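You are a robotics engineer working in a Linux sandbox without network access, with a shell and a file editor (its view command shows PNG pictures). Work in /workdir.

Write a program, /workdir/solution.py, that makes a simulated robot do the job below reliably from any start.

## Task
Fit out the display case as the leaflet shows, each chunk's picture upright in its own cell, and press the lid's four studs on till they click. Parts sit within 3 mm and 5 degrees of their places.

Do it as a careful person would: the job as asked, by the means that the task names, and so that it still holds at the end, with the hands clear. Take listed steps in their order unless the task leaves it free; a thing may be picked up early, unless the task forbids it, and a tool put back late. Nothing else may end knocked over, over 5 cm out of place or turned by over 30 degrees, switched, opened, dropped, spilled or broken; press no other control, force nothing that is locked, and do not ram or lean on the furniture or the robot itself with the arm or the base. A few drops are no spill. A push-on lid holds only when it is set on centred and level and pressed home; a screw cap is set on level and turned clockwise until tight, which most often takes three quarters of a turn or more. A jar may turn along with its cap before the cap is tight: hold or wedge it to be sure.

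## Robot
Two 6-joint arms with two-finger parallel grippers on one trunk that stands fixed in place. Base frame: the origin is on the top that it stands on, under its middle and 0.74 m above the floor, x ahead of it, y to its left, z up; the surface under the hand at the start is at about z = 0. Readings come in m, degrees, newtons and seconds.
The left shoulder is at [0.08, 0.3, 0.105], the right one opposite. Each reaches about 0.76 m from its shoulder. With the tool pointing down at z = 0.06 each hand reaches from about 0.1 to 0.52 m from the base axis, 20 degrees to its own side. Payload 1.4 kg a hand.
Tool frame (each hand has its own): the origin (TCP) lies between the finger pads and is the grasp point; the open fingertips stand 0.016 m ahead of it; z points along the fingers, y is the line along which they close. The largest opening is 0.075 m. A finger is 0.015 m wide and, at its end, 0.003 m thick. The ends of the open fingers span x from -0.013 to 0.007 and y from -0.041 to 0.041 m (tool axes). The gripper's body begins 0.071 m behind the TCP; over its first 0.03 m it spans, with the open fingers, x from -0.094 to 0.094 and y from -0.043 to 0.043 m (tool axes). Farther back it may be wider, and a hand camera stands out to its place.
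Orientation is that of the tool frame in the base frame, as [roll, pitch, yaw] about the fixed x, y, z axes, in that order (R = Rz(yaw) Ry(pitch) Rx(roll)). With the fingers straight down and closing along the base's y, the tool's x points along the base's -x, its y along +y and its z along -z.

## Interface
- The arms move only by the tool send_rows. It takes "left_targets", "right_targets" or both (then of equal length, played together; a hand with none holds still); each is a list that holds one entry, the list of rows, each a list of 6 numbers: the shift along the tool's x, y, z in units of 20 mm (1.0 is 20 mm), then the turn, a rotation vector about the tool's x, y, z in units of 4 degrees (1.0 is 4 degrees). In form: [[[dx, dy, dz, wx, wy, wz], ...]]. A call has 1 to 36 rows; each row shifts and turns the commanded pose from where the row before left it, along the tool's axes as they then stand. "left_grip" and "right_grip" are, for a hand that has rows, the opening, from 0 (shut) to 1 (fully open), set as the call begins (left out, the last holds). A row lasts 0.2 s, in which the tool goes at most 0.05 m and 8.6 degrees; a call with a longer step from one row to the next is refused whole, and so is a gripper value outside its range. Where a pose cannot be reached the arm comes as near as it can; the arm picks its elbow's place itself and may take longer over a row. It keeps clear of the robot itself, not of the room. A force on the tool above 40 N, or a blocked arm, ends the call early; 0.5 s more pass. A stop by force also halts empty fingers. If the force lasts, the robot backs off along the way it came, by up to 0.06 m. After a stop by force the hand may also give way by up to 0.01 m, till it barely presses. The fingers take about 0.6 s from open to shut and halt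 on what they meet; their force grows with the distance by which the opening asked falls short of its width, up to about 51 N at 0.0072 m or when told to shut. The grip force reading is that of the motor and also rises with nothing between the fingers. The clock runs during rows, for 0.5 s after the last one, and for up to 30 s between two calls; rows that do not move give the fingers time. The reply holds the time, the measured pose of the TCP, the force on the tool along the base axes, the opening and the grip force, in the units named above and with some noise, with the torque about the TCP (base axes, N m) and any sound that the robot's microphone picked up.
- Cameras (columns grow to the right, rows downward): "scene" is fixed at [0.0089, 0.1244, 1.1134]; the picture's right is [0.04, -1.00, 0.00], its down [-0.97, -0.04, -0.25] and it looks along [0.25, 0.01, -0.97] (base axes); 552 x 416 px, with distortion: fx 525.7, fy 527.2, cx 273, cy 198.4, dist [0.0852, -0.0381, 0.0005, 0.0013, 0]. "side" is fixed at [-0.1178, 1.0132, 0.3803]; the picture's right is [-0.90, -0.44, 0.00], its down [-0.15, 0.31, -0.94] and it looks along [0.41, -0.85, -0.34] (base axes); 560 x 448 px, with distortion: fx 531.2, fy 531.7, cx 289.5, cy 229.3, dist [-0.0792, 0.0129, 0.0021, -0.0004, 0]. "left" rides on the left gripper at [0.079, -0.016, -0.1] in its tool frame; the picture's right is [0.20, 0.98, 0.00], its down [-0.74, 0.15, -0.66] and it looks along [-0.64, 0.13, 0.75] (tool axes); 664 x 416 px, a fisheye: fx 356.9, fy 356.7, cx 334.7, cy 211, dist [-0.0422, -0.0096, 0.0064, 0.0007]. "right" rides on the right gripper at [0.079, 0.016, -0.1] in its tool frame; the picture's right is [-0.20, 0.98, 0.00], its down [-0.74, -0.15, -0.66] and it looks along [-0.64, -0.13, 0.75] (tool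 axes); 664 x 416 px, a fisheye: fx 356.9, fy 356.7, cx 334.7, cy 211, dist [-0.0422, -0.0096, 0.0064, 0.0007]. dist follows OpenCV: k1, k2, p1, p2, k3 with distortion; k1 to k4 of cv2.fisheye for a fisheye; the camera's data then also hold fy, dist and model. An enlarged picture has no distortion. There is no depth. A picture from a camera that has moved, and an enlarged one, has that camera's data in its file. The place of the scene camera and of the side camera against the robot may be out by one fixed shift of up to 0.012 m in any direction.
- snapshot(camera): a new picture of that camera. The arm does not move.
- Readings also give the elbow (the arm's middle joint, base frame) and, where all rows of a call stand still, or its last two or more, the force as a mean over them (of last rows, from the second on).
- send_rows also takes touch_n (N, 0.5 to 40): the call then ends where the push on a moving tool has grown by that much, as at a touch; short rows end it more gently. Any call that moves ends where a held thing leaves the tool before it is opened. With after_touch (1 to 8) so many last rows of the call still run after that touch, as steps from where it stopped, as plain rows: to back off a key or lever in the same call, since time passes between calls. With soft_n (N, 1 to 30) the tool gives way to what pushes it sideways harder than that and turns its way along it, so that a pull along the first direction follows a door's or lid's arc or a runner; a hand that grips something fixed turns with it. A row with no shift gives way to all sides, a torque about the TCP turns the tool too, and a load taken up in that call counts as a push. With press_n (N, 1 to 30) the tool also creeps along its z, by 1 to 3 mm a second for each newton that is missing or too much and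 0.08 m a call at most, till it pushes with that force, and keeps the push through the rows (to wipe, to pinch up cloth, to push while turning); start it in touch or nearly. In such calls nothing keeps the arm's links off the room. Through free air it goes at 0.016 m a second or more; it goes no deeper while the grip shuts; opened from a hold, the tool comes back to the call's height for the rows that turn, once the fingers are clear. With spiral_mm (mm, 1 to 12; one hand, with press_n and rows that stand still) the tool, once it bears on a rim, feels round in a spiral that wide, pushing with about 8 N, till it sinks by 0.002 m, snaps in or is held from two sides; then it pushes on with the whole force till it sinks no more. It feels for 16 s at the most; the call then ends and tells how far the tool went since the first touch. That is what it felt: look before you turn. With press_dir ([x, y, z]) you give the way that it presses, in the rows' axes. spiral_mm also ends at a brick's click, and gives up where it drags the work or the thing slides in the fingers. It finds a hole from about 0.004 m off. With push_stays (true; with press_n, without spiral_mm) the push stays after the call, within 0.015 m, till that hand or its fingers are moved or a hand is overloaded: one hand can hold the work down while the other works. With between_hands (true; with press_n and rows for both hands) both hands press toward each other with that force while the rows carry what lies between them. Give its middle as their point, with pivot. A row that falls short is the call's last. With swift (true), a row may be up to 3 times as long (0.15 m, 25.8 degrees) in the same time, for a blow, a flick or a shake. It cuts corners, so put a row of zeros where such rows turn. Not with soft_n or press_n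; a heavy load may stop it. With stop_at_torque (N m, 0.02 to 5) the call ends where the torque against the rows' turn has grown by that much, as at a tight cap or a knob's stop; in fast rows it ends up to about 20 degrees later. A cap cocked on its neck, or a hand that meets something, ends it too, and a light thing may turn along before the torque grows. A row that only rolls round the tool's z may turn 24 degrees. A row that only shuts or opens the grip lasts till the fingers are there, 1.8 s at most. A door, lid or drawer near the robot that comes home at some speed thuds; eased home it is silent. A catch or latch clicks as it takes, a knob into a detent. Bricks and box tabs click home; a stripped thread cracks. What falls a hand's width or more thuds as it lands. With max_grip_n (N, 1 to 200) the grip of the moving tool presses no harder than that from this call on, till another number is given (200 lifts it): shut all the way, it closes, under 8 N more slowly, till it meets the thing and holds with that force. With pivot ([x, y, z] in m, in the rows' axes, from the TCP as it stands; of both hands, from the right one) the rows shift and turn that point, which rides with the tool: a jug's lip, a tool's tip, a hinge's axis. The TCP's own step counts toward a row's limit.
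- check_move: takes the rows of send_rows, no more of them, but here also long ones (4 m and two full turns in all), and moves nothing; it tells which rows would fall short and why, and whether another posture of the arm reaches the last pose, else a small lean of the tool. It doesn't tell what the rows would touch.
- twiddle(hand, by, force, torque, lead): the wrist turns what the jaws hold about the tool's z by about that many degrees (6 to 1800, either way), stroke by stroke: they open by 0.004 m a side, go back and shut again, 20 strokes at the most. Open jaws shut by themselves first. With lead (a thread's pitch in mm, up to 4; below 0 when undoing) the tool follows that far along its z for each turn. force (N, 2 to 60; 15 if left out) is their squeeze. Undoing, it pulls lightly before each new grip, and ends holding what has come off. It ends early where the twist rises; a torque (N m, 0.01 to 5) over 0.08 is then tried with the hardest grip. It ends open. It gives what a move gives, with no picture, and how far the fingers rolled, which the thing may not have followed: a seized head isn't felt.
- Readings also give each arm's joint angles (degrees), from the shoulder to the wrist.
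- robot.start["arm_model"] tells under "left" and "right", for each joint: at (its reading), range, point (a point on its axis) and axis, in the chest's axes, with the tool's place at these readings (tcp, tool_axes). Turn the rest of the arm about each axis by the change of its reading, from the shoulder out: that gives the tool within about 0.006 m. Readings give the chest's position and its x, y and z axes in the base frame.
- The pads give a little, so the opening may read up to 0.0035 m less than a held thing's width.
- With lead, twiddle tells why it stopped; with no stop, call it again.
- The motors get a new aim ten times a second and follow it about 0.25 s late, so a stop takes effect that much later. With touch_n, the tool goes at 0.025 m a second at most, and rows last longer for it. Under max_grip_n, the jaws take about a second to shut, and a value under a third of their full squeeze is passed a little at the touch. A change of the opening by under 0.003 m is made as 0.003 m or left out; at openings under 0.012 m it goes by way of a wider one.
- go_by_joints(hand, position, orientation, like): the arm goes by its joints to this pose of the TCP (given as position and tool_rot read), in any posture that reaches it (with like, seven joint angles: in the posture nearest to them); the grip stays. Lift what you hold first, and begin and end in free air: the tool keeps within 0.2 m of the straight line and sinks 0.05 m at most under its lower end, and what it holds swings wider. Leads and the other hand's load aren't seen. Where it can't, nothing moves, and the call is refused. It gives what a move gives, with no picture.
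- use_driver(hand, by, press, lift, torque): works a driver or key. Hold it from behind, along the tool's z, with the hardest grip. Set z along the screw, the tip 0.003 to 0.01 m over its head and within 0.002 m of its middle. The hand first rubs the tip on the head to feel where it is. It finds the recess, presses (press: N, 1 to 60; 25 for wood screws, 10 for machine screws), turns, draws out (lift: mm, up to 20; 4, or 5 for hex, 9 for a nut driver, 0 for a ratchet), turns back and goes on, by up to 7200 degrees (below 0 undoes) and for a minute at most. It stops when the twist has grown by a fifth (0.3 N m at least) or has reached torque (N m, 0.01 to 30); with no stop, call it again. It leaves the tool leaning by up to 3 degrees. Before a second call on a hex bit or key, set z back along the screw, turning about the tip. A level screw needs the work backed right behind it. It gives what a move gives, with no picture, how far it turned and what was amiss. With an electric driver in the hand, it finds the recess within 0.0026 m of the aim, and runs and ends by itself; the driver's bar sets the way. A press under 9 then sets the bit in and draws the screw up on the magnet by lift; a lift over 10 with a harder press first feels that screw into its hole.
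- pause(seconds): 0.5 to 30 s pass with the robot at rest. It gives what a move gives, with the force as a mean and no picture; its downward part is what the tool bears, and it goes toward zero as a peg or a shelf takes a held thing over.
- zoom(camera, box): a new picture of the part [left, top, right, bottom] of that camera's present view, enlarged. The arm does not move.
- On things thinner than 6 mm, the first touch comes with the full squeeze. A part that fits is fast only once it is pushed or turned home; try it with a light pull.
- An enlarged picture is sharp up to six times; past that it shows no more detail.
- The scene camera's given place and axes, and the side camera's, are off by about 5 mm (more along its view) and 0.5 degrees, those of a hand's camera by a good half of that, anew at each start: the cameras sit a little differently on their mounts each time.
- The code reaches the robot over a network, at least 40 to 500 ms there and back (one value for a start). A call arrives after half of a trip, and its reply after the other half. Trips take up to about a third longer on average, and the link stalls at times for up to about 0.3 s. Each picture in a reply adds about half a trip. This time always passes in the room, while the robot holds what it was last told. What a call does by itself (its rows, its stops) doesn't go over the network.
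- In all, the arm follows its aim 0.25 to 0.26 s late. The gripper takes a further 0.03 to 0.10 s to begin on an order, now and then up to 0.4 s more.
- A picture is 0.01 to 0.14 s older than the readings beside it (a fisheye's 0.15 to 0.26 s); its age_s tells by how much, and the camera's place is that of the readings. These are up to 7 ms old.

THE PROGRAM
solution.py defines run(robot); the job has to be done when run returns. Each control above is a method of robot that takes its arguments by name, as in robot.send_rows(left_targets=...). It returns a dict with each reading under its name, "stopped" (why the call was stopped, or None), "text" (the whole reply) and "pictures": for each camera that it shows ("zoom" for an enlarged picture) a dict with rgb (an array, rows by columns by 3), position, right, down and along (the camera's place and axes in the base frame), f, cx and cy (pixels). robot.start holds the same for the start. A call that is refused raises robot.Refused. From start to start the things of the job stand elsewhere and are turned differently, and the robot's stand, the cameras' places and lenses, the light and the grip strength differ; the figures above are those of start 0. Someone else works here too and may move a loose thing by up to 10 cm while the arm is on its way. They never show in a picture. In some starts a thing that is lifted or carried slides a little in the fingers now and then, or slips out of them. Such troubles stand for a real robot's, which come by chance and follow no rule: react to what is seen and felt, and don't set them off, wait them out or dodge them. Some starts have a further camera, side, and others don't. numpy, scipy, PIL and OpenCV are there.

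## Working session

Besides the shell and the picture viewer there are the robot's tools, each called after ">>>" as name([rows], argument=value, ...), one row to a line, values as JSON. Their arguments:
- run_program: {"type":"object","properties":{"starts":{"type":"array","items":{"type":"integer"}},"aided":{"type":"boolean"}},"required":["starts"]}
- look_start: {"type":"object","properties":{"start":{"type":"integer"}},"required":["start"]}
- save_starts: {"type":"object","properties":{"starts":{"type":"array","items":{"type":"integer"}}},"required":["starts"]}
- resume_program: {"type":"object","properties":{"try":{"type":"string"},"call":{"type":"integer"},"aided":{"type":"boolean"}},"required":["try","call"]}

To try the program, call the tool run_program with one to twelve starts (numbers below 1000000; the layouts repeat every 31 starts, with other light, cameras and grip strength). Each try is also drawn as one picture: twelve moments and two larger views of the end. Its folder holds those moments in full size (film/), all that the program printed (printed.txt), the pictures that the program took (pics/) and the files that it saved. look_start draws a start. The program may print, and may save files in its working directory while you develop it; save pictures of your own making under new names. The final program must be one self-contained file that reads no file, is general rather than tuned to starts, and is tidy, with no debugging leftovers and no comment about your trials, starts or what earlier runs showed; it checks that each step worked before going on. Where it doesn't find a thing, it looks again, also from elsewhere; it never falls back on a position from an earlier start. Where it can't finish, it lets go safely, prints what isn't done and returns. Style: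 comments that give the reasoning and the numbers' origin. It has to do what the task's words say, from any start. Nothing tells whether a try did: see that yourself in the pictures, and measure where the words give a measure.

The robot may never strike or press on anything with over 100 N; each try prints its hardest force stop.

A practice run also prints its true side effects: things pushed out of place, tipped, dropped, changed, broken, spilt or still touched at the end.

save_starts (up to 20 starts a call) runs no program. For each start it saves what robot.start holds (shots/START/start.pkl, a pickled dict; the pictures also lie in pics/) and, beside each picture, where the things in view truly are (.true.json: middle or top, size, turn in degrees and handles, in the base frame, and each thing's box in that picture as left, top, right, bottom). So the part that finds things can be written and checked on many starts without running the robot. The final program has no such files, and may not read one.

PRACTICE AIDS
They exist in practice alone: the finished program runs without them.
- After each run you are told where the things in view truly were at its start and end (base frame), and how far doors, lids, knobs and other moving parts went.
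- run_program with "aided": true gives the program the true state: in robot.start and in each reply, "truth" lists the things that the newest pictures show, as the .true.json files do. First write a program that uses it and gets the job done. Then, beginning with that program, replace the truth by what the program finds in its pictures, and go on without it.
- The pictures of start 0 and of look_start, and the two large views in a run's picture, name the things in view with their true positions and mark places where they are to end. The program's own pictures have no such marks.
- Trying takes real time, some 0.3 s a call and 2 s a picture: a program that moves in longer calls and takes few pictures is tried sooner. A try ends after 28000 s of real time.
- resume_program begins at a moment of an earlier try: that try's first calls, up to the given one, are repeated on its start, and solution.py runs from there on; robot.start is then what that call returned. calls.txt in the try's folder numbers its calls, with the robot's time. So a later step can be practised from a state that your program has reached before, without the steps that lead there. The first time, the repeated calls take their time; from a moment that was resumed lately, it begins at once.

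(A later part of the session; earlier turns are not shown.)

View /workdir/v/b.png

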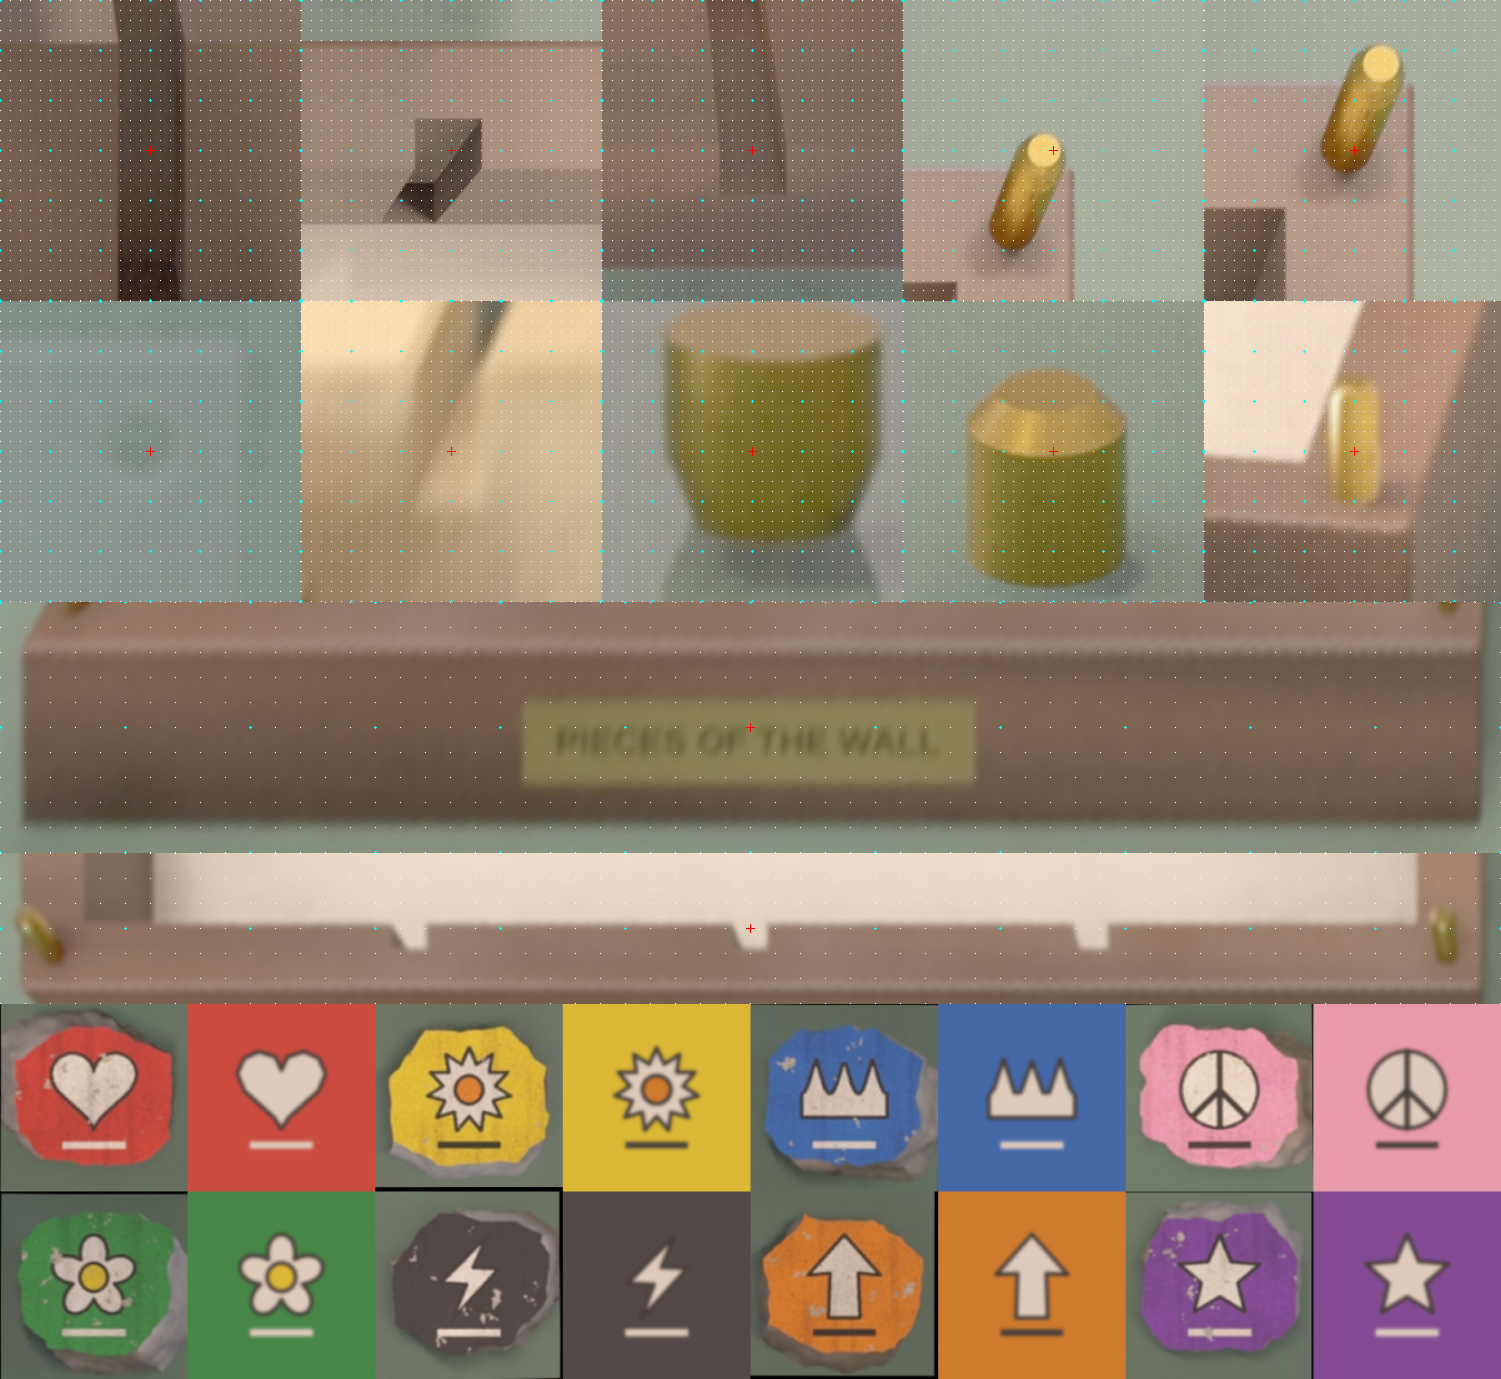

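```bash
cd /workdir && ls -la . src exp runs && wc -l src/*
```

```text
.:
total 108
drwxr-xr-x  9 agent agent 4096 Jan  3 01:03 .
drwxr-xr-x 22 root  root  4096 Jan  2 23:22 ..
-rw-r--r--  1 agent agent 1409 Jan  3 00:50 cal1.py
-rw-r--r--  1 agent agent  223 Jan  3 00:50 cal2.py
-rw-r--r--  1 agent agent 1167 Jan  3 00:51 cal3.py
-rw-r--r--  1 agent agent 1121 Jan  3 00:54 cal4.py
-rw-r--r--  1 agent agent  819 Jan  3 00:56 cal5.py
-rw-r--r--  1 agent agent 4286 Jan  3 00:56 cal6.py
-rw-r--r--  1 agent agent  918 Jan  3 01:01 cal7.py
-rw-r--r--  1 agent agent 3064 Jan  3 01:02 cal8.py
-rw-r--r--  1 agent agent 3299 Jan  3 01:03 cal9.py
-rw-r--r--  1 agent agent 3024 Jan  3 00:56 calib.py
-rw-r--r--  1 agent agent  659 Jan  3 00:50 dev.py
drwxr-xr-x  2 agent agent 4096 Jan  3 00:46 exp
-rw-r--r--  1 agent agent  630 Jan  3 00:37 mont.py
-rw-r--r--  1 agent agent  616 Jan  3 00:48 ortho.py
drwxr-xr-x  2 agent agent 4096 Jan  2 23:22 pics
drwxr-xr-x 10 agent agent 4096 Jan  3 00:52 runs
drwxr-xr-x 33 agent agent 4096 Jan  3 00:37 shots
-rw-r--r--  1 agent agent 4332 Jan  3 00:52 solution.py
drwxr-xr-x  2 agent agent 4096 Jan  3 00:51 src
drwxr-xr-x  3 agent agent 4096 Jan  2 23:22 start0
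-rw-r--r--  1 agent agent 1073 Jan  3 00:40 tab.py
drwxr-xr-x  2 agent agent 4096 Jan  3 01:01 v

exp:
total 12
drwxr-xr-x 2 agent agent 4096 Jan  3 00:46 .
drwxr-xr-x 9 agent agent 4096 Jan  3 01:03 ..
-rw-r--r-- 1 agent agent 3358 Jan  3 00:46 base.py

runs:
total 40
drwxr-xr-x 10 agent agent 4096 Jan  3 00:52 .
drwxr-xr-x  9 agent agent 4096 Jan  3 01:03 ..
drwxr-xr-x  3 agent agent 4096 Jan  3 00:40 003_start18
drwxr-xr-x  4 agent agent 4096 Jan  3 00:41 004_start18
drwxr-xr-x  4 agent agent 4096 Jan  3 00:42 005_start18
drwxr-xr-x  4 agent agent 4096 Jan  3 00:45 006_start18
drwxr-xr-x  4 agent agent 4096 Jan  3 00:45 006_start21
drwxr-xr-x  4 agent agent 4096 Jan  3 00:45 006_start29
drwxr-xr-x  4 agent agent 4096 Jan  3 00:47 007_start18
drwxr-xr-x  4 agent agent 4096 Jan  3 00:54 008_start24

src:
total 28
drwxr-xr-x 2 agent agent 4096 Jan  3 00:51 .
drwxr-xr-x 9 agent agent 4096 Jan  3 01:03 ..
-rw-r--r-- 1 agent agent 2093 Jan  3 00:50 10_geom.py
-rw-r--r-- 1 agent agent 3603 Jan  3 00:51 20_picture.py
-rw-r--r-- 1 agent agent 9755 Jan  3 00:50 30_shapes.py
   96 src/10_geom.py
   79 src/20_picture.py
  181 src/30_shapes.py
  356 total
```

```bash
cd /workdir && cat src/10_geom.py src/20_picture.py src/30_shapes.py
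```

```text
import itertools

import cv2
import numpy as np
from scipy.optimize import least_squares, linear_sum_assignment
from scipy.spatial import ConvexHull

MM = 0.001
DEG = np.pi / 180
UP = np.array([0.0, 0.0, 1.0])


# ---------------------------------------------------------------- poses
# A pose is a 4 x 4 matrix; a small change of one is six numbers, shift then turn.

def turn(vector):
    return cv2.Rodrigues(np.asarray(vector, float))[0]


def turn_vector(R):
    return cv2.Rodrigues(np.ascontiguousarray(R))[0].ravel()


def pose(place=(0, 0, 0), R=None):
    T = np.eye(4)
    T[:3, 3] = place
    if R is not None:
        T[:3, :3] = R
    return T


def standing(x, y, yaw=0.0, z=0.0):
    """Pose of an upright thing."""
    return pose((x, y, z), turn(UP * yaw))


def yaw_of(T):
    return np.arctan2(T[1, 0], T[0, 0])


def lean_of(T):
    return np.arccos(np.clip(T[2, 2], -1, 1))


def wrap(angle):
    return (angle + np.pi) % (2 * np.pi) - np.pi


def inverse(T):
    return pose(-T[:3, :3].T @ T[:3, 3], T[:3, :3].T)


def carry(T, points):
    return np.asarray(points, float) @ T[:3, :3].T + T[:3, 3]


def shifted(T, by):
    return pose(T[:3, 3] + by, T[:3, :3])


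def nudge(six):
    return pose(six[:3], turn(six[3:]))


def as_six(T):
    return np.r_[T[:3, 3], turn_vector(T[:3, :3])]


def apart(A, B):
    """Shift and turn, in the outer frame, that take pose A to pose B."""
    return np.r_[B[:3, 3] - A[:3, 3], turn_vector(B[:3, :3] @ A[:3, :3].T)]


def advanced(T, six):
    return pose(T[:3, 3] + six[:3], turn(six[3:]) @ T[:3, :3])


def adjoint(T):
    """Takes a small change in T's own frame to the same change in the outer frame."""
    R = T[:3, :3]
    return np.block([[R, np.cross(T[:3, 3], R.T).T], [np.zeros((3, 3)), R]])


def spread(shift, angle):
    """Covariance of a pose from its standard deviations (one or three of each kind)."""
    return np.diag(np.r_[np.ones(3) * shift, np.ones(3) * angle] ** 2)


def unit(v):
    return v / (np.linalg.norm(v, axis=-1, keepdims=True) + 1e-12)


def length(v):
    return float(np.linalg.norm(v))


# ---------------------------------------------------------------- pictures

def tint(rgb):
    """Log red/green, log blue/green and log brightness: the light shifts these, but
    leaves the step between two neighbouring materials nearly the same."""
    v = np.log(np.maximum(rgb, 0) + 6.0)
    return np.stack([v[..., 0] - v[..., 1], v[..., 2] - v[..., 1], np.log(rgb.mean(-1) + 6.0)], -1)


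class Picture:
    """A picture with its lens. Points are in the camera's frame; T is the camera's pose."""

    def __init__(self, data):
        self.rgb = cv2.GaussianBlur(data["rgb"].astype(np.float32), (0, 0), 0.7)
        self.height, self.width = self.rgb.shape[:2]
        self.focal = np.array([data["f"], data.get("fy", data["f"])])
        self.centre = np.array([data["cx"], data["cy"]]) - 0.5      # given from the first pixel's corner
        self.model, self.dist = data.get("model"), data.get("dist")
        u, _, v = np.linalg.svd(np.c_[data["right"], data["down"], data["along"]])
        self.T = pose(data["position"], u @ v)

    def _bend(self, t):
        k, t2 = self.dist, t * t
        return 1 + t2 * (k[0] + t2 * (k[1] + t2 * (k[2] + t2 * k[3])))

    def _distort(self, ab):
        k, a, b = self.dist, ab[..., 0], ab[..., 1]
        r2 = np.minimum(a * a + b * b, 2.2)         # the polynomial folds back far outside the picture
        s = 1 + r2 * (k[0] + r2 * (k[1] + r2 * k[4]))
        return np.stack([a * s + 2 * k[2] * a * b + k[3] * (r2 + 2 * a * a),
                         b * s + k[2] * (r2 + 2 * b * b) + 2 * k[3] * a * b], -1)

    def project(self, X):
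        X = np.asarray(X, float)
        if self.model == "fisheye":
            r = np.hypot(X[..., 0], X[..., 1]) + 1e-12
            t = np.arctan2(r, X[..., 2])
            ab = X[..., :2] * (t * self._bend(t) / r)[..., None]
        else:
            ab = X[..., :2] / np.maximum(X[..., 2:], 1e-3)
            if self.model == "radial":
                ab = self._distort(ab)
        return ab * self.focal + self.centre

    def rays(self, uv):
        seen = (np.asarray(uv, float) - self.centre) / self.focal
        if self.model == "fisheye":
            t = r = np.linalg.norm(seen, axis=-1, keepdims=True) + 1e-12
            for _ in range(5):
                t = r / self._bend(t)
            return np.concatenate([seen / r * np.sin(t), np.cos(t)], -1)
        ab = seen
        if self.model == "radial":
            for _ in range(6):
                ab = ab + seen - self._distort(ab)
        return unit(np.concatenate([ab, np.ones_like(ab[..., :1])], -1))

    def pixel(self, points):
        """Where points of the room appear."""
        return self.project(carry(inverse(self.T), points))

    def on_level(self, uv, z):
        """The points of the room at height z that appear at these pixels."""
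        d = self.rays(uv) @ self.T[:3, :3].T
        return self.T[:3, 3] + d * (z - self.T[2, 3]) / np.minimum(d[..., 2:], -1e-3)

    def inside(self, uv, margin=4):
        ok = ((uv >= margin) & (uv <= np.array([self.width, self.height]) - 1 - margin)).all(-1)
        if self.model == "fisheye":                 # its corners are black
            ok &= np.linalg.norm(uv - self.centre, axis=-1) < 0.535 * self.width - margin
        return ok

    def sample(self, uv, image=None):
        grid = np.clip(uv, -1e4, 1e4).astype(np.float32).reshape(len(uv), -1, 2)
        image = self.rgb if image is None else image
        values = cv2.remap(image, grid, None, cv2.INTER_LINEAR, borderMode=cv2.BORDER_REPLICATE)
        return values.reshape(uv.shape[:-1] + image.shape[2:])


# ---------------------------------------------------------------- shapes and their fit to pictures

# Typical tint() of each material, sampled from enlarged pictures. HAND hides what is behind it.
MAT, WALNUT, FELT, PINE, BEECH, BRASS, PAPER, HAND = range(8)
TINTS = np.array([[-0.24, -0.27, 4.35], [0.42, -0.28, 4.05], [0.14, -0.20, 5.00], [0.30, -0.46, 4.70],
                  [0.42, -0.45, 4.35], [0.20, -1.20, 4.20], [0.12, -0.08, 5.15], [0.05, 0.05, 3.90]])


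def block(x, y, z):
    return np.array(list(itertools.product(x, y, z)), float)


def line(a, b, pitch=3 * MM):
    """Points along an edge, each with the edge's direction (n x 6)."""
    a, b = np.asarray(a, float), np.asarray(b, float)
    n = max(2, round(length(b - a) / pitch))
    return np.c_[a + np.outer((np.arange(n) + 0.5) / n, b - a), np.tile(unit(b - a), (n, 1))]


def loop(corners, pitch=3 * MM):
    return np.vstack([line(a, b, pitch) for a, b in zip(corners, np.roll(corners, -1, 0))])


def rectangle(half_x, half_y, z):
    return np.array([[half_x, half_y, z], [-half_x, half_y, z], [-half_x, -half_y, z], [half_x, -half_y, z]])


class Shape:
    """Convex pieces, each given as (corner points, material), and points along the edges."""

    def __init__(self, pieces, edges=()):
        faces = [np.unique(ConvexHull(points).equations.round(7), axis=0) for points, _ in pieces]
        most = max(map(len, faces))
        self.faces = np.array([np.vstack([f] + [f[:1]] * (most - len(f))) for f in faces])
        self.materials = np.array([material for _, material in pieces])
        self.corners = np.vstack([points for points, _ in pieces])
        self.edges = np.vstack(edges) if len(edges) else np.zeros((0, 6))

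    def cast(self, T, rays):
        """Distance, material and face normal that rays from the camera meet; T is the shape's pose there."""
        normals = self.faces[..., :3]
        outside = (normals @ inverse(T)[:3, 3] + self.faces[..., 3])[..., None].astype(np.float32)
        slope = normals.astype(np.float32) @ (rays @ T[:3, :3]).T.astype(np.float32)
        at = -outside / np.where(slope == 0, 1e-12, slope)
        entering = np.where(slope < 0, at, -np.inf)
        enter, leave = entering.max(1), np.where(slope >= 0, at, np.inf).min(1)
        enter = np.where((enter < leave) & (enter > 0), enter, np.inf)
        piece, ray = enter.argmin(0), np.arange(len(rays))
        face = entering[piece, :, ray].argmax(1)
        return enter[piece, ray], self.materials[piece], normals[piece, face] @ T[:3, :3].T

    def clearance(self, T, points):
        """A lower bound of each point's distance from the shape at pose T."""
        local = carry(inverse(T), points)
        return (self.faces[..., :3] @ local.T + self.faces[..., 3:]).max(1).min(0)

    def edges_seen_from(self, eye):
        return self.edges

    def outline(self, picture, T, others):
        """Edge points that show in the picture: places, pixel normals, and the step in tint across each."""
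        edges = self.edges_seen_from(inverse(T)[:3, 3])
        X, uv, normal = edge_pixels(picture, T, edges)
        keep = picture.inside(uv)
        edges, X, uv, normal = edges[keep], X[keep], uv[keep], normal[keep]
        scene = [(self, T)] + list(others)
        distance = np.linalg.norm(X, axis=1)
        near, one, face_one = cast(scene, picture.rays(uv - 1.5 * normal))
        far, two, face_two = cast(scene, picture.rays(uv + 1.5 * normal))
        crease = (face_one * face_two).sum(1) < 0.5
        keep = (cast(scene, unit(X))[0] > distance - 1.5 * MM) & (one != HAND) & (two != HAND)
        keep &= (one != two) | (crease & (one != MAT))
        return edges[keep, :3], normal[keep], (TINTS[two] - TINTS[one])[keep]


def cast(scene, rays):
    """What rays meet first among (shape, pose) pairs; the mat where they meet nothing."""
    distance, material, normal = np.full(len(rays), np.inf), np.full(len(rays), MAT), np.zeros((len(rays), 3))
    for shape, T in scene if len(rays) else ():
        d, m, n = shape.cast(T, rays)
        nearer = d < distance
        distance[nearer], material[nearer], normal[nearer] = d[nearer], m[nearer], n[nearer]
    return distance, material, normal


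def edge_pixels(picture, T, edges):
    X = carry(T, edges[:, :3])
    uv = picture.project(X)
    along = unit(picture.project(carry(T, edges[:, :3] + 1e-4 * edges[:, 3:6])) - uv)
    return X, uv, np.c_[-along[:, 1], along[:, 0]]


def find_steps(picture, uv, normal, step, reach, strip=2):
    """Along each normal, the places (pixels) where the colour changes, and how well each change
    matches the expected step in tint. Where no step is expected (a crease), any counts a little."""
    s = np.arange(-reach - 3.0, reach + 4.0)
    along = np.c_[-normal[:, 1], normal[:, 0]]
    track = uv[:, None] + s[:, None] * normal[:, None]
    profile = np.mean([picture.sample(track + k * along[:, None]) for k in range(-strip, strip + 1)], 0)
    slope = np.linalg.norm(profile[:, 2:] - profile[:, :-2], axis=2)
    before, here, after = slope[:, 1:-3], slope[:, 2:-2], slope[:, 3:-1]
    offset = s[3:-3] + np.clip(0.5 * (after - before) / np.maximum(2 * here - before - after, 1e-3), -0.5, 0.5)
    change = tint((profile[:, 5:-1] + profile[:, 6:]) / 2) - tint((profile[:, 1:-5] + profile[:, :-6]) / 2)
    trust = 1 / np.array([0.08, 0.14, 0.45]) ** 2       # shade changes brightness most, red/green least
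    size = (step ** 2 * trust).sum(1, keepdims=True)
    match = np.clip((change * (step * trust)[:, None]).sum(2) / np.maximum(size, 1e-9) / 0.7, 0, 1) ** 2
    match = np.where(size > 0, match, 0.4 * np.clip(np.abs(change[..., 2]) / 0.2, 0, 1) ** 2)
    strongest = cv2.dilate(here, np.ones((1, 7), np.uint8))
    peak = (here > before) & (here >= after) & (here > 0.5 * strongest) & picture.inside(track[:, 3:-3], 2)
    weight = match * peak
    best = np.argsort(-weight, axis=1)[:, :6]
    return np.take_along_axis(offset, best, 1), np.take_along_axis(weight, best, 1)


class Fit:
    """A shape's pose in a camera's frame, its covariance (own frame), what the pictures alone
    tell (information, and pull away from the guess), and the share of edge points that were found."""

    def __init__(self, T, cov, information=None, pull=None, share=0.0, count=0):
        self.T, self.cov, self.information, self.pull = T, cov, information, pull
        self.share, self.count = share, count


def fit_edges(pictures, shape, guess, cov, others=lambda T: (), rounds=4):
    """Move a shape from a guessed pose (with covariance) until its edges lie on the pictures' edges.
    All pictures are from one place. others(T) lists the (shape, pose) pairs around it."""
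    prior, T, open_cov = np.linalg.inv(cov), guess, cov
    trials = np.random.default_rng(0).standard_normal((3000, 6))
    for stage in range(rounds):
        J, offset, weight, floor = [], [], [], []
        for picture in pictures:
            X, normal, step = shape.outline(picture, T, others(T))
            if not len(X):
                continue
            uv = picture.project(carry(T, X))
            gradient = np.stack([((picture.project(carry(T, X + 1e-5 * e)) - uv) * normal).sum(1) / 1e-5
                                 for e in np.eye(3)], 1)
            j = np.c_[gradient, np.cross(X, gradient)]
            reach = int(np.clip(3 * np.sqrt(((j @ open_cov) * j).sum(1).max()), 5 if stage > 1 else 9, 70))
            o, w = find_steps(picture, uv, normal, step, reach)
            J.append(j), offset.append(o), weight.append(w)
            floor.append(np.maximum(0.6, 0.12 * MM * np.linalg.norm(gradient, axis=1)))
        if sum(map(len, J)) < 8:
            return Fit(guess, cov)
        J, offset, weight, floor = map(np.concatenate, (J, offset, weight, floor))
        base = as_six(inverse(guess) @ T)
        width = np.sqrt(((J @ open_cov) * J).sum(1))
        x = np.zeros(6)
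        if stage == 0 and np.median(width) > 1.5:
            x = search_edges(J, offset, weight, trials @ np.linalg.cholesky(cov).T, width, prior)
        for blur in (6, 4, 3, 2, 1.5, 1.2, 1, 1)[min(2 * stage, 4):]:
            sigma = (floor * blur)[:, None]
            miss = offset - (J @ x)[:, None]
            p = weight * np.exp(-0.5 * (miss / sigma) ** 2)
            sure = p.sum(1) / (p.sum(1) + 0.12)
            target = (p * offset).sum(1) / (p.sum(1) + 1e-12)
            Jw = J * (sure / sigma[:, 0] ** 2)[:, None] * 0.5       # neighbours' errors are not independent
            information = Jw.T @ J
            x = np.linalg.solve(information + prior, Jw.T @ target - prior @ base)
        T = T @ nudge(x)
        open_cov = np.linalg.inv(information + prior)
    found = np.minimum((weight * (np.abs(miss) < 2 * sigma)).sum(1) / 0.25, 1)
    return Fit(T, open_cov, information, (information + prior) @ as_six(inverse(guess) @ T),
               found.mean(), found.sum())


def search_edges(J, offset, weight, trials, width, prior):
    """Coarse to fine, the change of pose among many trials that brings most edge points near a step."""
    some = slice(None, None, max(1, len(J) // 200))
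    J, offset, weight, width = J[some], offset[some], weight[some], width[some]
    grid, rows = np.arange(-80, 81), np.arange(len(J))
    best = np.zeros((1, 6))
    for scale in (1.3, 0.45, 0.18, 0.07):
        sigma = np.maximum(1.2, 0.25 * scale * width)[:, None, None]
        table = (weight[..., None] * np.exp(-0.5 * ((offset[..., None] - grid) / sigma) ** 2)).max(1)
        x = np.vstack([best, best[np.arange(len(trials)) % len(best)] + scale * trials])
        score = table[rows, np.clip(np.rint(x @ J.T).astype(int), -80, 80) + 80].mean(1)
        best = x[np.argsort(0.002 * ((x @ prior) * x).sum(1) - score)[:20]]
    return best[0]
```

```bash
cd /workdir && cat dev.py tab.py mont.py exp/base.py calib.py
```

```text
import glob,pickle,sys,json,time
import numpy as np
np.set_printoptions(precision=4, suppress=True, linewidth=200)
PIXEL_CENTRE=0.0
for _f in sorted(glob.glob('/workdir/src/*.py')): exec(compile(open(_f).read(),_f,'exec'))
from mont import mont
def draw(pic,shape,T,others=(),z=2,im=None,col=None):
    if im is None: im=cv2.resize((255*(pic.rgb[...,::-1]/255)**0.75).astype('uint8'),None,fx=z,fy=z,interpolation=cv2.INTER_CUBIC)
    X,n,st=shape.outline(pic,T,others)
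    for uv,s in zip(pic.project(carry(T,X)),st):
        cv2.circle(im,tuple(np.int32(((uv+.5)*z-.5)*16)),14,col or ((0,255,255) if s.any() else (255,255,0)),-1,cv2.LINE_AA,4)
    return im
import json,glob,pickle,numpy as np
def truth(s):
    T=[]
    for f in sorted(glob.glob(f'shots/{s}/pics/*.true.json')):
        for t in json.load(open(f))['things']:
            if not any(u['name']==t['name'] and u.get('centre')==t.get('centre') for u in T): T.append(t)
    return T
if __name__=='__main__':
  names=set()
  for s in range(31):
    T=truth(s); d=pickle.load(open(f'shots/{s}/start.pkl','rb'))
    names|={(t['name'],tuple(t.get('size',()))) for t in T}
    g=lambda n:[(t['centre'][0],t['centre'][1],t['yaw']) for t in T if t['name']==n]
    print(s,list(d['pictures']),'case',g('display case'),'long',g('long divider'),'lid',g('clear lid'),'studs',[x[:2] for x in g('press stud')])
    print('    L',d['left_position'],d['left_tool_rot'],'R',d['right_position'],d['right_tool_rot'],'cam',d['pictures']['scene']['position'],d['pictures']['scene']['f'],d['pictures']['left']['f'], d['pictures']['left']['rgb'].shape)
    print('    ',[(t['name'][:3],t['centre'][0],t['centre'][1]) for t in T if 'chunk' in t['name']])
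  for n in sorted(names): print(n)
import cv2, numpy as np, sys
def mont(files, cols, out, scale=1.0, labels=None):
    ims=[cv2.imread(f) if isinstance(f,str) else f for f in files]
    h=max(i.shape[0] for i in ims); w=max(i.shape[1] for i in ims)
    rows=(len(ims)+cols-1)//cols
    M=np.zeros((rows*h,cols*w,3),np.uint8)
    for k,i in enumerate(ims):
        i=i.copy()
        if labels: cv2.putText(i,str(labels[k]),(5,20),0,0.7,(0,255,255),2)
        M[k//cols*h:k//cols*h+i.shape[0],k%cols*w:k%cols*w+i.shape[1]]=i
    if scale!=1: M=cv2.resize(M,None,fx=scale,fy=scale,interpolation=cv2.INTER_AREA if scale<1 else cv2.INTER_CUBIC)
    cv2.imwrite(out,M)
import numpy as np, pickle, time
from scipy.spatial.transform import Rotation as Rot
np.set_printoptions(precision=4, suppress=True, linewidth=200)
def pose(p, R):
    T=np.eye(4); T[:3,:3]=R; T[:3,3]=p; return T
def read(r,h):
    return pose(r[h+'_position'], Rot.from_euler('xyz', r[h+'_tool_rot'], degrees=True).as_matrix())
def down(p,yaw=0,tilt=0):
    return pose(p,(Rot.from_euler('z',yaw,degrees=True)*Rot.from_euler('y',-tilt,degrees=True)*Rot.from_euler('xyz',[180,0,180],degrees=True)).as_matrix())
def rows(A,B,step=0.03,ang=7):
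    rv=Rot.from_matrix(A[:3,:3].T@B[:3,:3]).as_rotvec()
    d=B[:3,3]-A[:3,3]
    n=int(max(1,np.ceil(np.linalg.norm(d)/step),np.ceil(np.degrees(np.linalg.norm(rv))/ang)))
    out=[]
    for k in range(n):
        R=A[:3,:3]@Rot.from_rotvec(rv*k/n).as_matrix()
        out.append(list(R.T@d/n/0.02)+list(np.degrees(rv)/n/4))
    return [[float(x) for x in r] for r in out]
class Arm:
    def __init__(s,robot,h):
        s.robot=robot; s.h=h; s.r=robot.start; s.cmd=read(s.r,h); s.log=[]
    def go(s,T,step=0.03,ang=7,pad=0,tag='',**kw):
        R=rows(s.cmd,T,step,ang)+[[0]*6]*pad
        if 'grip' in kw: kw[s.h+'_grip']=kw.pop('grip')
        t=time.time()
        for i in range(0,len(R),36):
            s.r=s.robot.send_rows(**{s.h+'_targets':[R[i:i+36]]},**kw)
        s.cmd=T.copy(); M=read(s.r,s.h)
        log(tag,'cmd',T[:3,3],'err mm',np.round((M[:3,3]-T[:3,3])*1e3,1),'rot',np.round(Rot.from_matrix(M[:3,:3]@T[:3,:3].T).as_rotvec(degrees=True),1),'F',s.r[s.h+'_contact_force'],'q',s.r[s.h+'_joint angles'],'gap',s.r[s.h+'_finger_gap'],s.r['stopped'],'t %.1f'%s.r['clock'])
        return s.r
    def snap(s,tag='',cam=None,box=None):
        r=s.robot.snapshot(camera=cam or s.h) if box is None else s.robot.zoom(camera=cam or s.h,box=box)
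        s.log.append((tag,{k:v for k,v in s.r.items() if k!='pictures'},r,s.cmd.copy()))
        return r
import cv2
def cam_pose(p):
    R=np.c_[p['right'],p['down'],p['along']]; U,_,V=np.linalg.svd(R); return pose(p['position'],U@V)
def proj_cam(p,X):
    X=np.asarray(X,float); x,y,z=X[...,0],X[...,1],X[...,2]
    m=p.get('model')
    if m=='fisheye':
        r=np.hypot(x,y)+1e-12; t=np.arctan2(r,z); k=p['dist']; t2=t*t
        s=t*(1+t2*(k[0]+t2*(k[1]+t2*(k[2]+t2*k[3]))))/r; a,b=x*s,y*s
    else:
        a,b=x/z,y/z
        if m=='radial':
            k=p['dist']; r2=a*a+b*b; s=1+r2*(k[0]+r2*(k[1]+r2*k[4]))
            a,b=a*s+2*k[2]*a*b+k[3]*(r2+2*a*a), b*s+k[2]*(r2+2*b*b)+2*k[3]*a*b
    return np.stack([p['f']*a+p['cx'],p.get('fy',p['f'])*b+p['cy']],-1)
def proj(p,X):
    T=cam_pose(p); return proj_cam(p,(np.asarray(X,float)-T[:3,3])@T[:3,:3])
def boxof(p,c,size,yaw=0):
    P=np.array([[x,y,z] for x in(-.5,.5) for y in(-.5,.5) for z in(-.5,.5)])*size
    uv=proj(p,Rot.from_euler('z',yaw,degrees=True).apply(P)+c); H,W=p['rgb'].shape[:2]
    b=[int(max(0,uv[:,0].min()-3)),int(max(0,uv[:,1].min()-3)),int(min(W,uv[:,0].max()+4)),int(min(H,uv[:,1].max()+4))]
    return b if b[2]>b[0]+4 and b[3]>b[1]+4 else None
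def log(*a):
    with open('log.txt','a') as f: print(*a,file=f)
def zoom_at(a,X,half,tag):
    p=a.snap('hand')['pictures'][a.h]
    for x in X:
        u,v=proj(p,x); 
        b=[int(max(0,u-half*1.6)),int(max(0,v-half)),int(min(664,u+half*1.6)),int(min(416,v+half))]
        if b[2]-b[0]>20 and b[3]-b[1]>20: a.snap(tag,box=b)
from dev import *
from scipy.spatial import cKDTree
def refine(mk,p,obs,free,iters=5,others=None,covf=None,verbose=True):
    """obs: list of [pics, T]; joint Gauss-Newton over shape parameters and poses"""
    p=np.array(p,float)
    for it in range(iters):
        sh=mk(p); D=[]
        for k in free:
            q=p.copy(); q[k]+=.01; D.append((mk(q).edges[:,:3]-sh.edges[:,:3]))
        tree=cKDTree(sh.edges[:,:3]); H=np.eye(len(free))*1.0; g=np.zeros(len(free)); allr=[]; shares=[]
        for o in obs:
            pics,T=o[:2]; A=adjoint(inverse(T)); oth=o[2] if len(o)>2 else ()
            cov=A@spread(.002,.5*DEG)@A.T
            f=fit_edges(pics,sh,T,cov,lambda T:oth); T=o[1]=f.T; shares.append(f.share)
            Js=[];rs=[];ws=[]
            for pic in pics:
                X,n,st=sh.outline(pic,T,oth)
                if not len(X): continue
                idx=tree.query(X)[1]; uv=pic.project(carry(T,X))
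                d=lambda dX:((pic.project(carry(T,X+dX))-uv)*n).sum(1)
                gr=np.stack([d(1e-5*e)/1e-5 for e in np.eye(3)],1)
                J=np.c_[gr,np.cross(X,gr),np.stack([d(x[idx])/.01 for x in D],1)]
                off,w=find_steps(pic,uv,n,st,12)
                sg=(np.maximum(.6,np.linalg.norm(gr,axis=1)*.15*MM)*[4,3,2,1.5,1.2,1][min(it,5)])[:,None]
                pr=w*np.exp(-.5*(off/sg)**2); sure=pr.sum(1)/(pr.sum(1)+.12); r=(pr*off).sum(1)/(pr.sum(1)+1e-12)
                Js.append(J);rs.append(r);ws.append(sure/sg[:,0]**2); allr+=list(r[sure>.5])
            if not Js: continue
            J,r,w=map(np.concatenate,(Js,rs,ws)); N=(J.T*w)@J; b=(J.T*w)@r; N[:6,:6]+=np.linalg.inv(cov)*.1
            K=N[6:,:6]@np.linalg.inv(N[:6,:6]); H+=N[6:,6:]-K@N[:6,6:]; g+=b[6:]-K@b[:6]
        p[free]+=np.linalg.solve(H,g)
        if verbose or it==iters-1: print(it,p.round(2),'rms %.2f share %.2f'%(np.std(allr),np.mean(shares)))
    print('sd',np.sqrt(np.diag(np.linalg.inv(H))).round(2))
    return p
def rect(pic,T,o,ex,ey,w,h,res):
    """rectified patch of plane o+a*ex+b*ey (object frame), centred"""
    a=np.arange(-w/2,w/2+1e-9,res); b=np.arange(h/2,-h/2-1e-9,-res)
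    P=np.array(o)+a[None,:,None]*np.array(ex)+b[:,None,None]*np.array(ey)
    return pic.sample(pic.project(carry(T,P)))
def show(rgb,g=.7,grid=0):
    im=np.ascontiguousarray((255*(np.clip(rgb,0,255)[...,::-1]/255)**g).astype('uint8'))
    if grid:
        h,w=im.shape[:2]; im[(h//2)%grid::grid,(w//2)%grid::grid]=255
        for y in range((h//2)%(5*grid),h,5*grid):
            for x in range((w//2)%(5*grid),w,5*grid): cv2.circle(im,(x,y),1,(255,255,0),-1)
        cv2.drawMarker(im,(w//2,h//2),(0,0,255),0,9)
    return im
from scipy.spatial.transform import Rotation as Rot
def read(r,h): return pose(r[h+'_position'], Rot.from_euler('xyz', r[h+'_tool_rot'], degrees=True).as_matrix())
def P_(rep): return Picture(list(rep['pictures'].values())[0])
MNT={'left':nudge(np.array([0.079,-0.016,-0.1,-0.5997,-0.488,1.3039])),'right':nudge(np.array([0.079,0.016,-0.1,-0.515,-0.6326,1.69]))}
```

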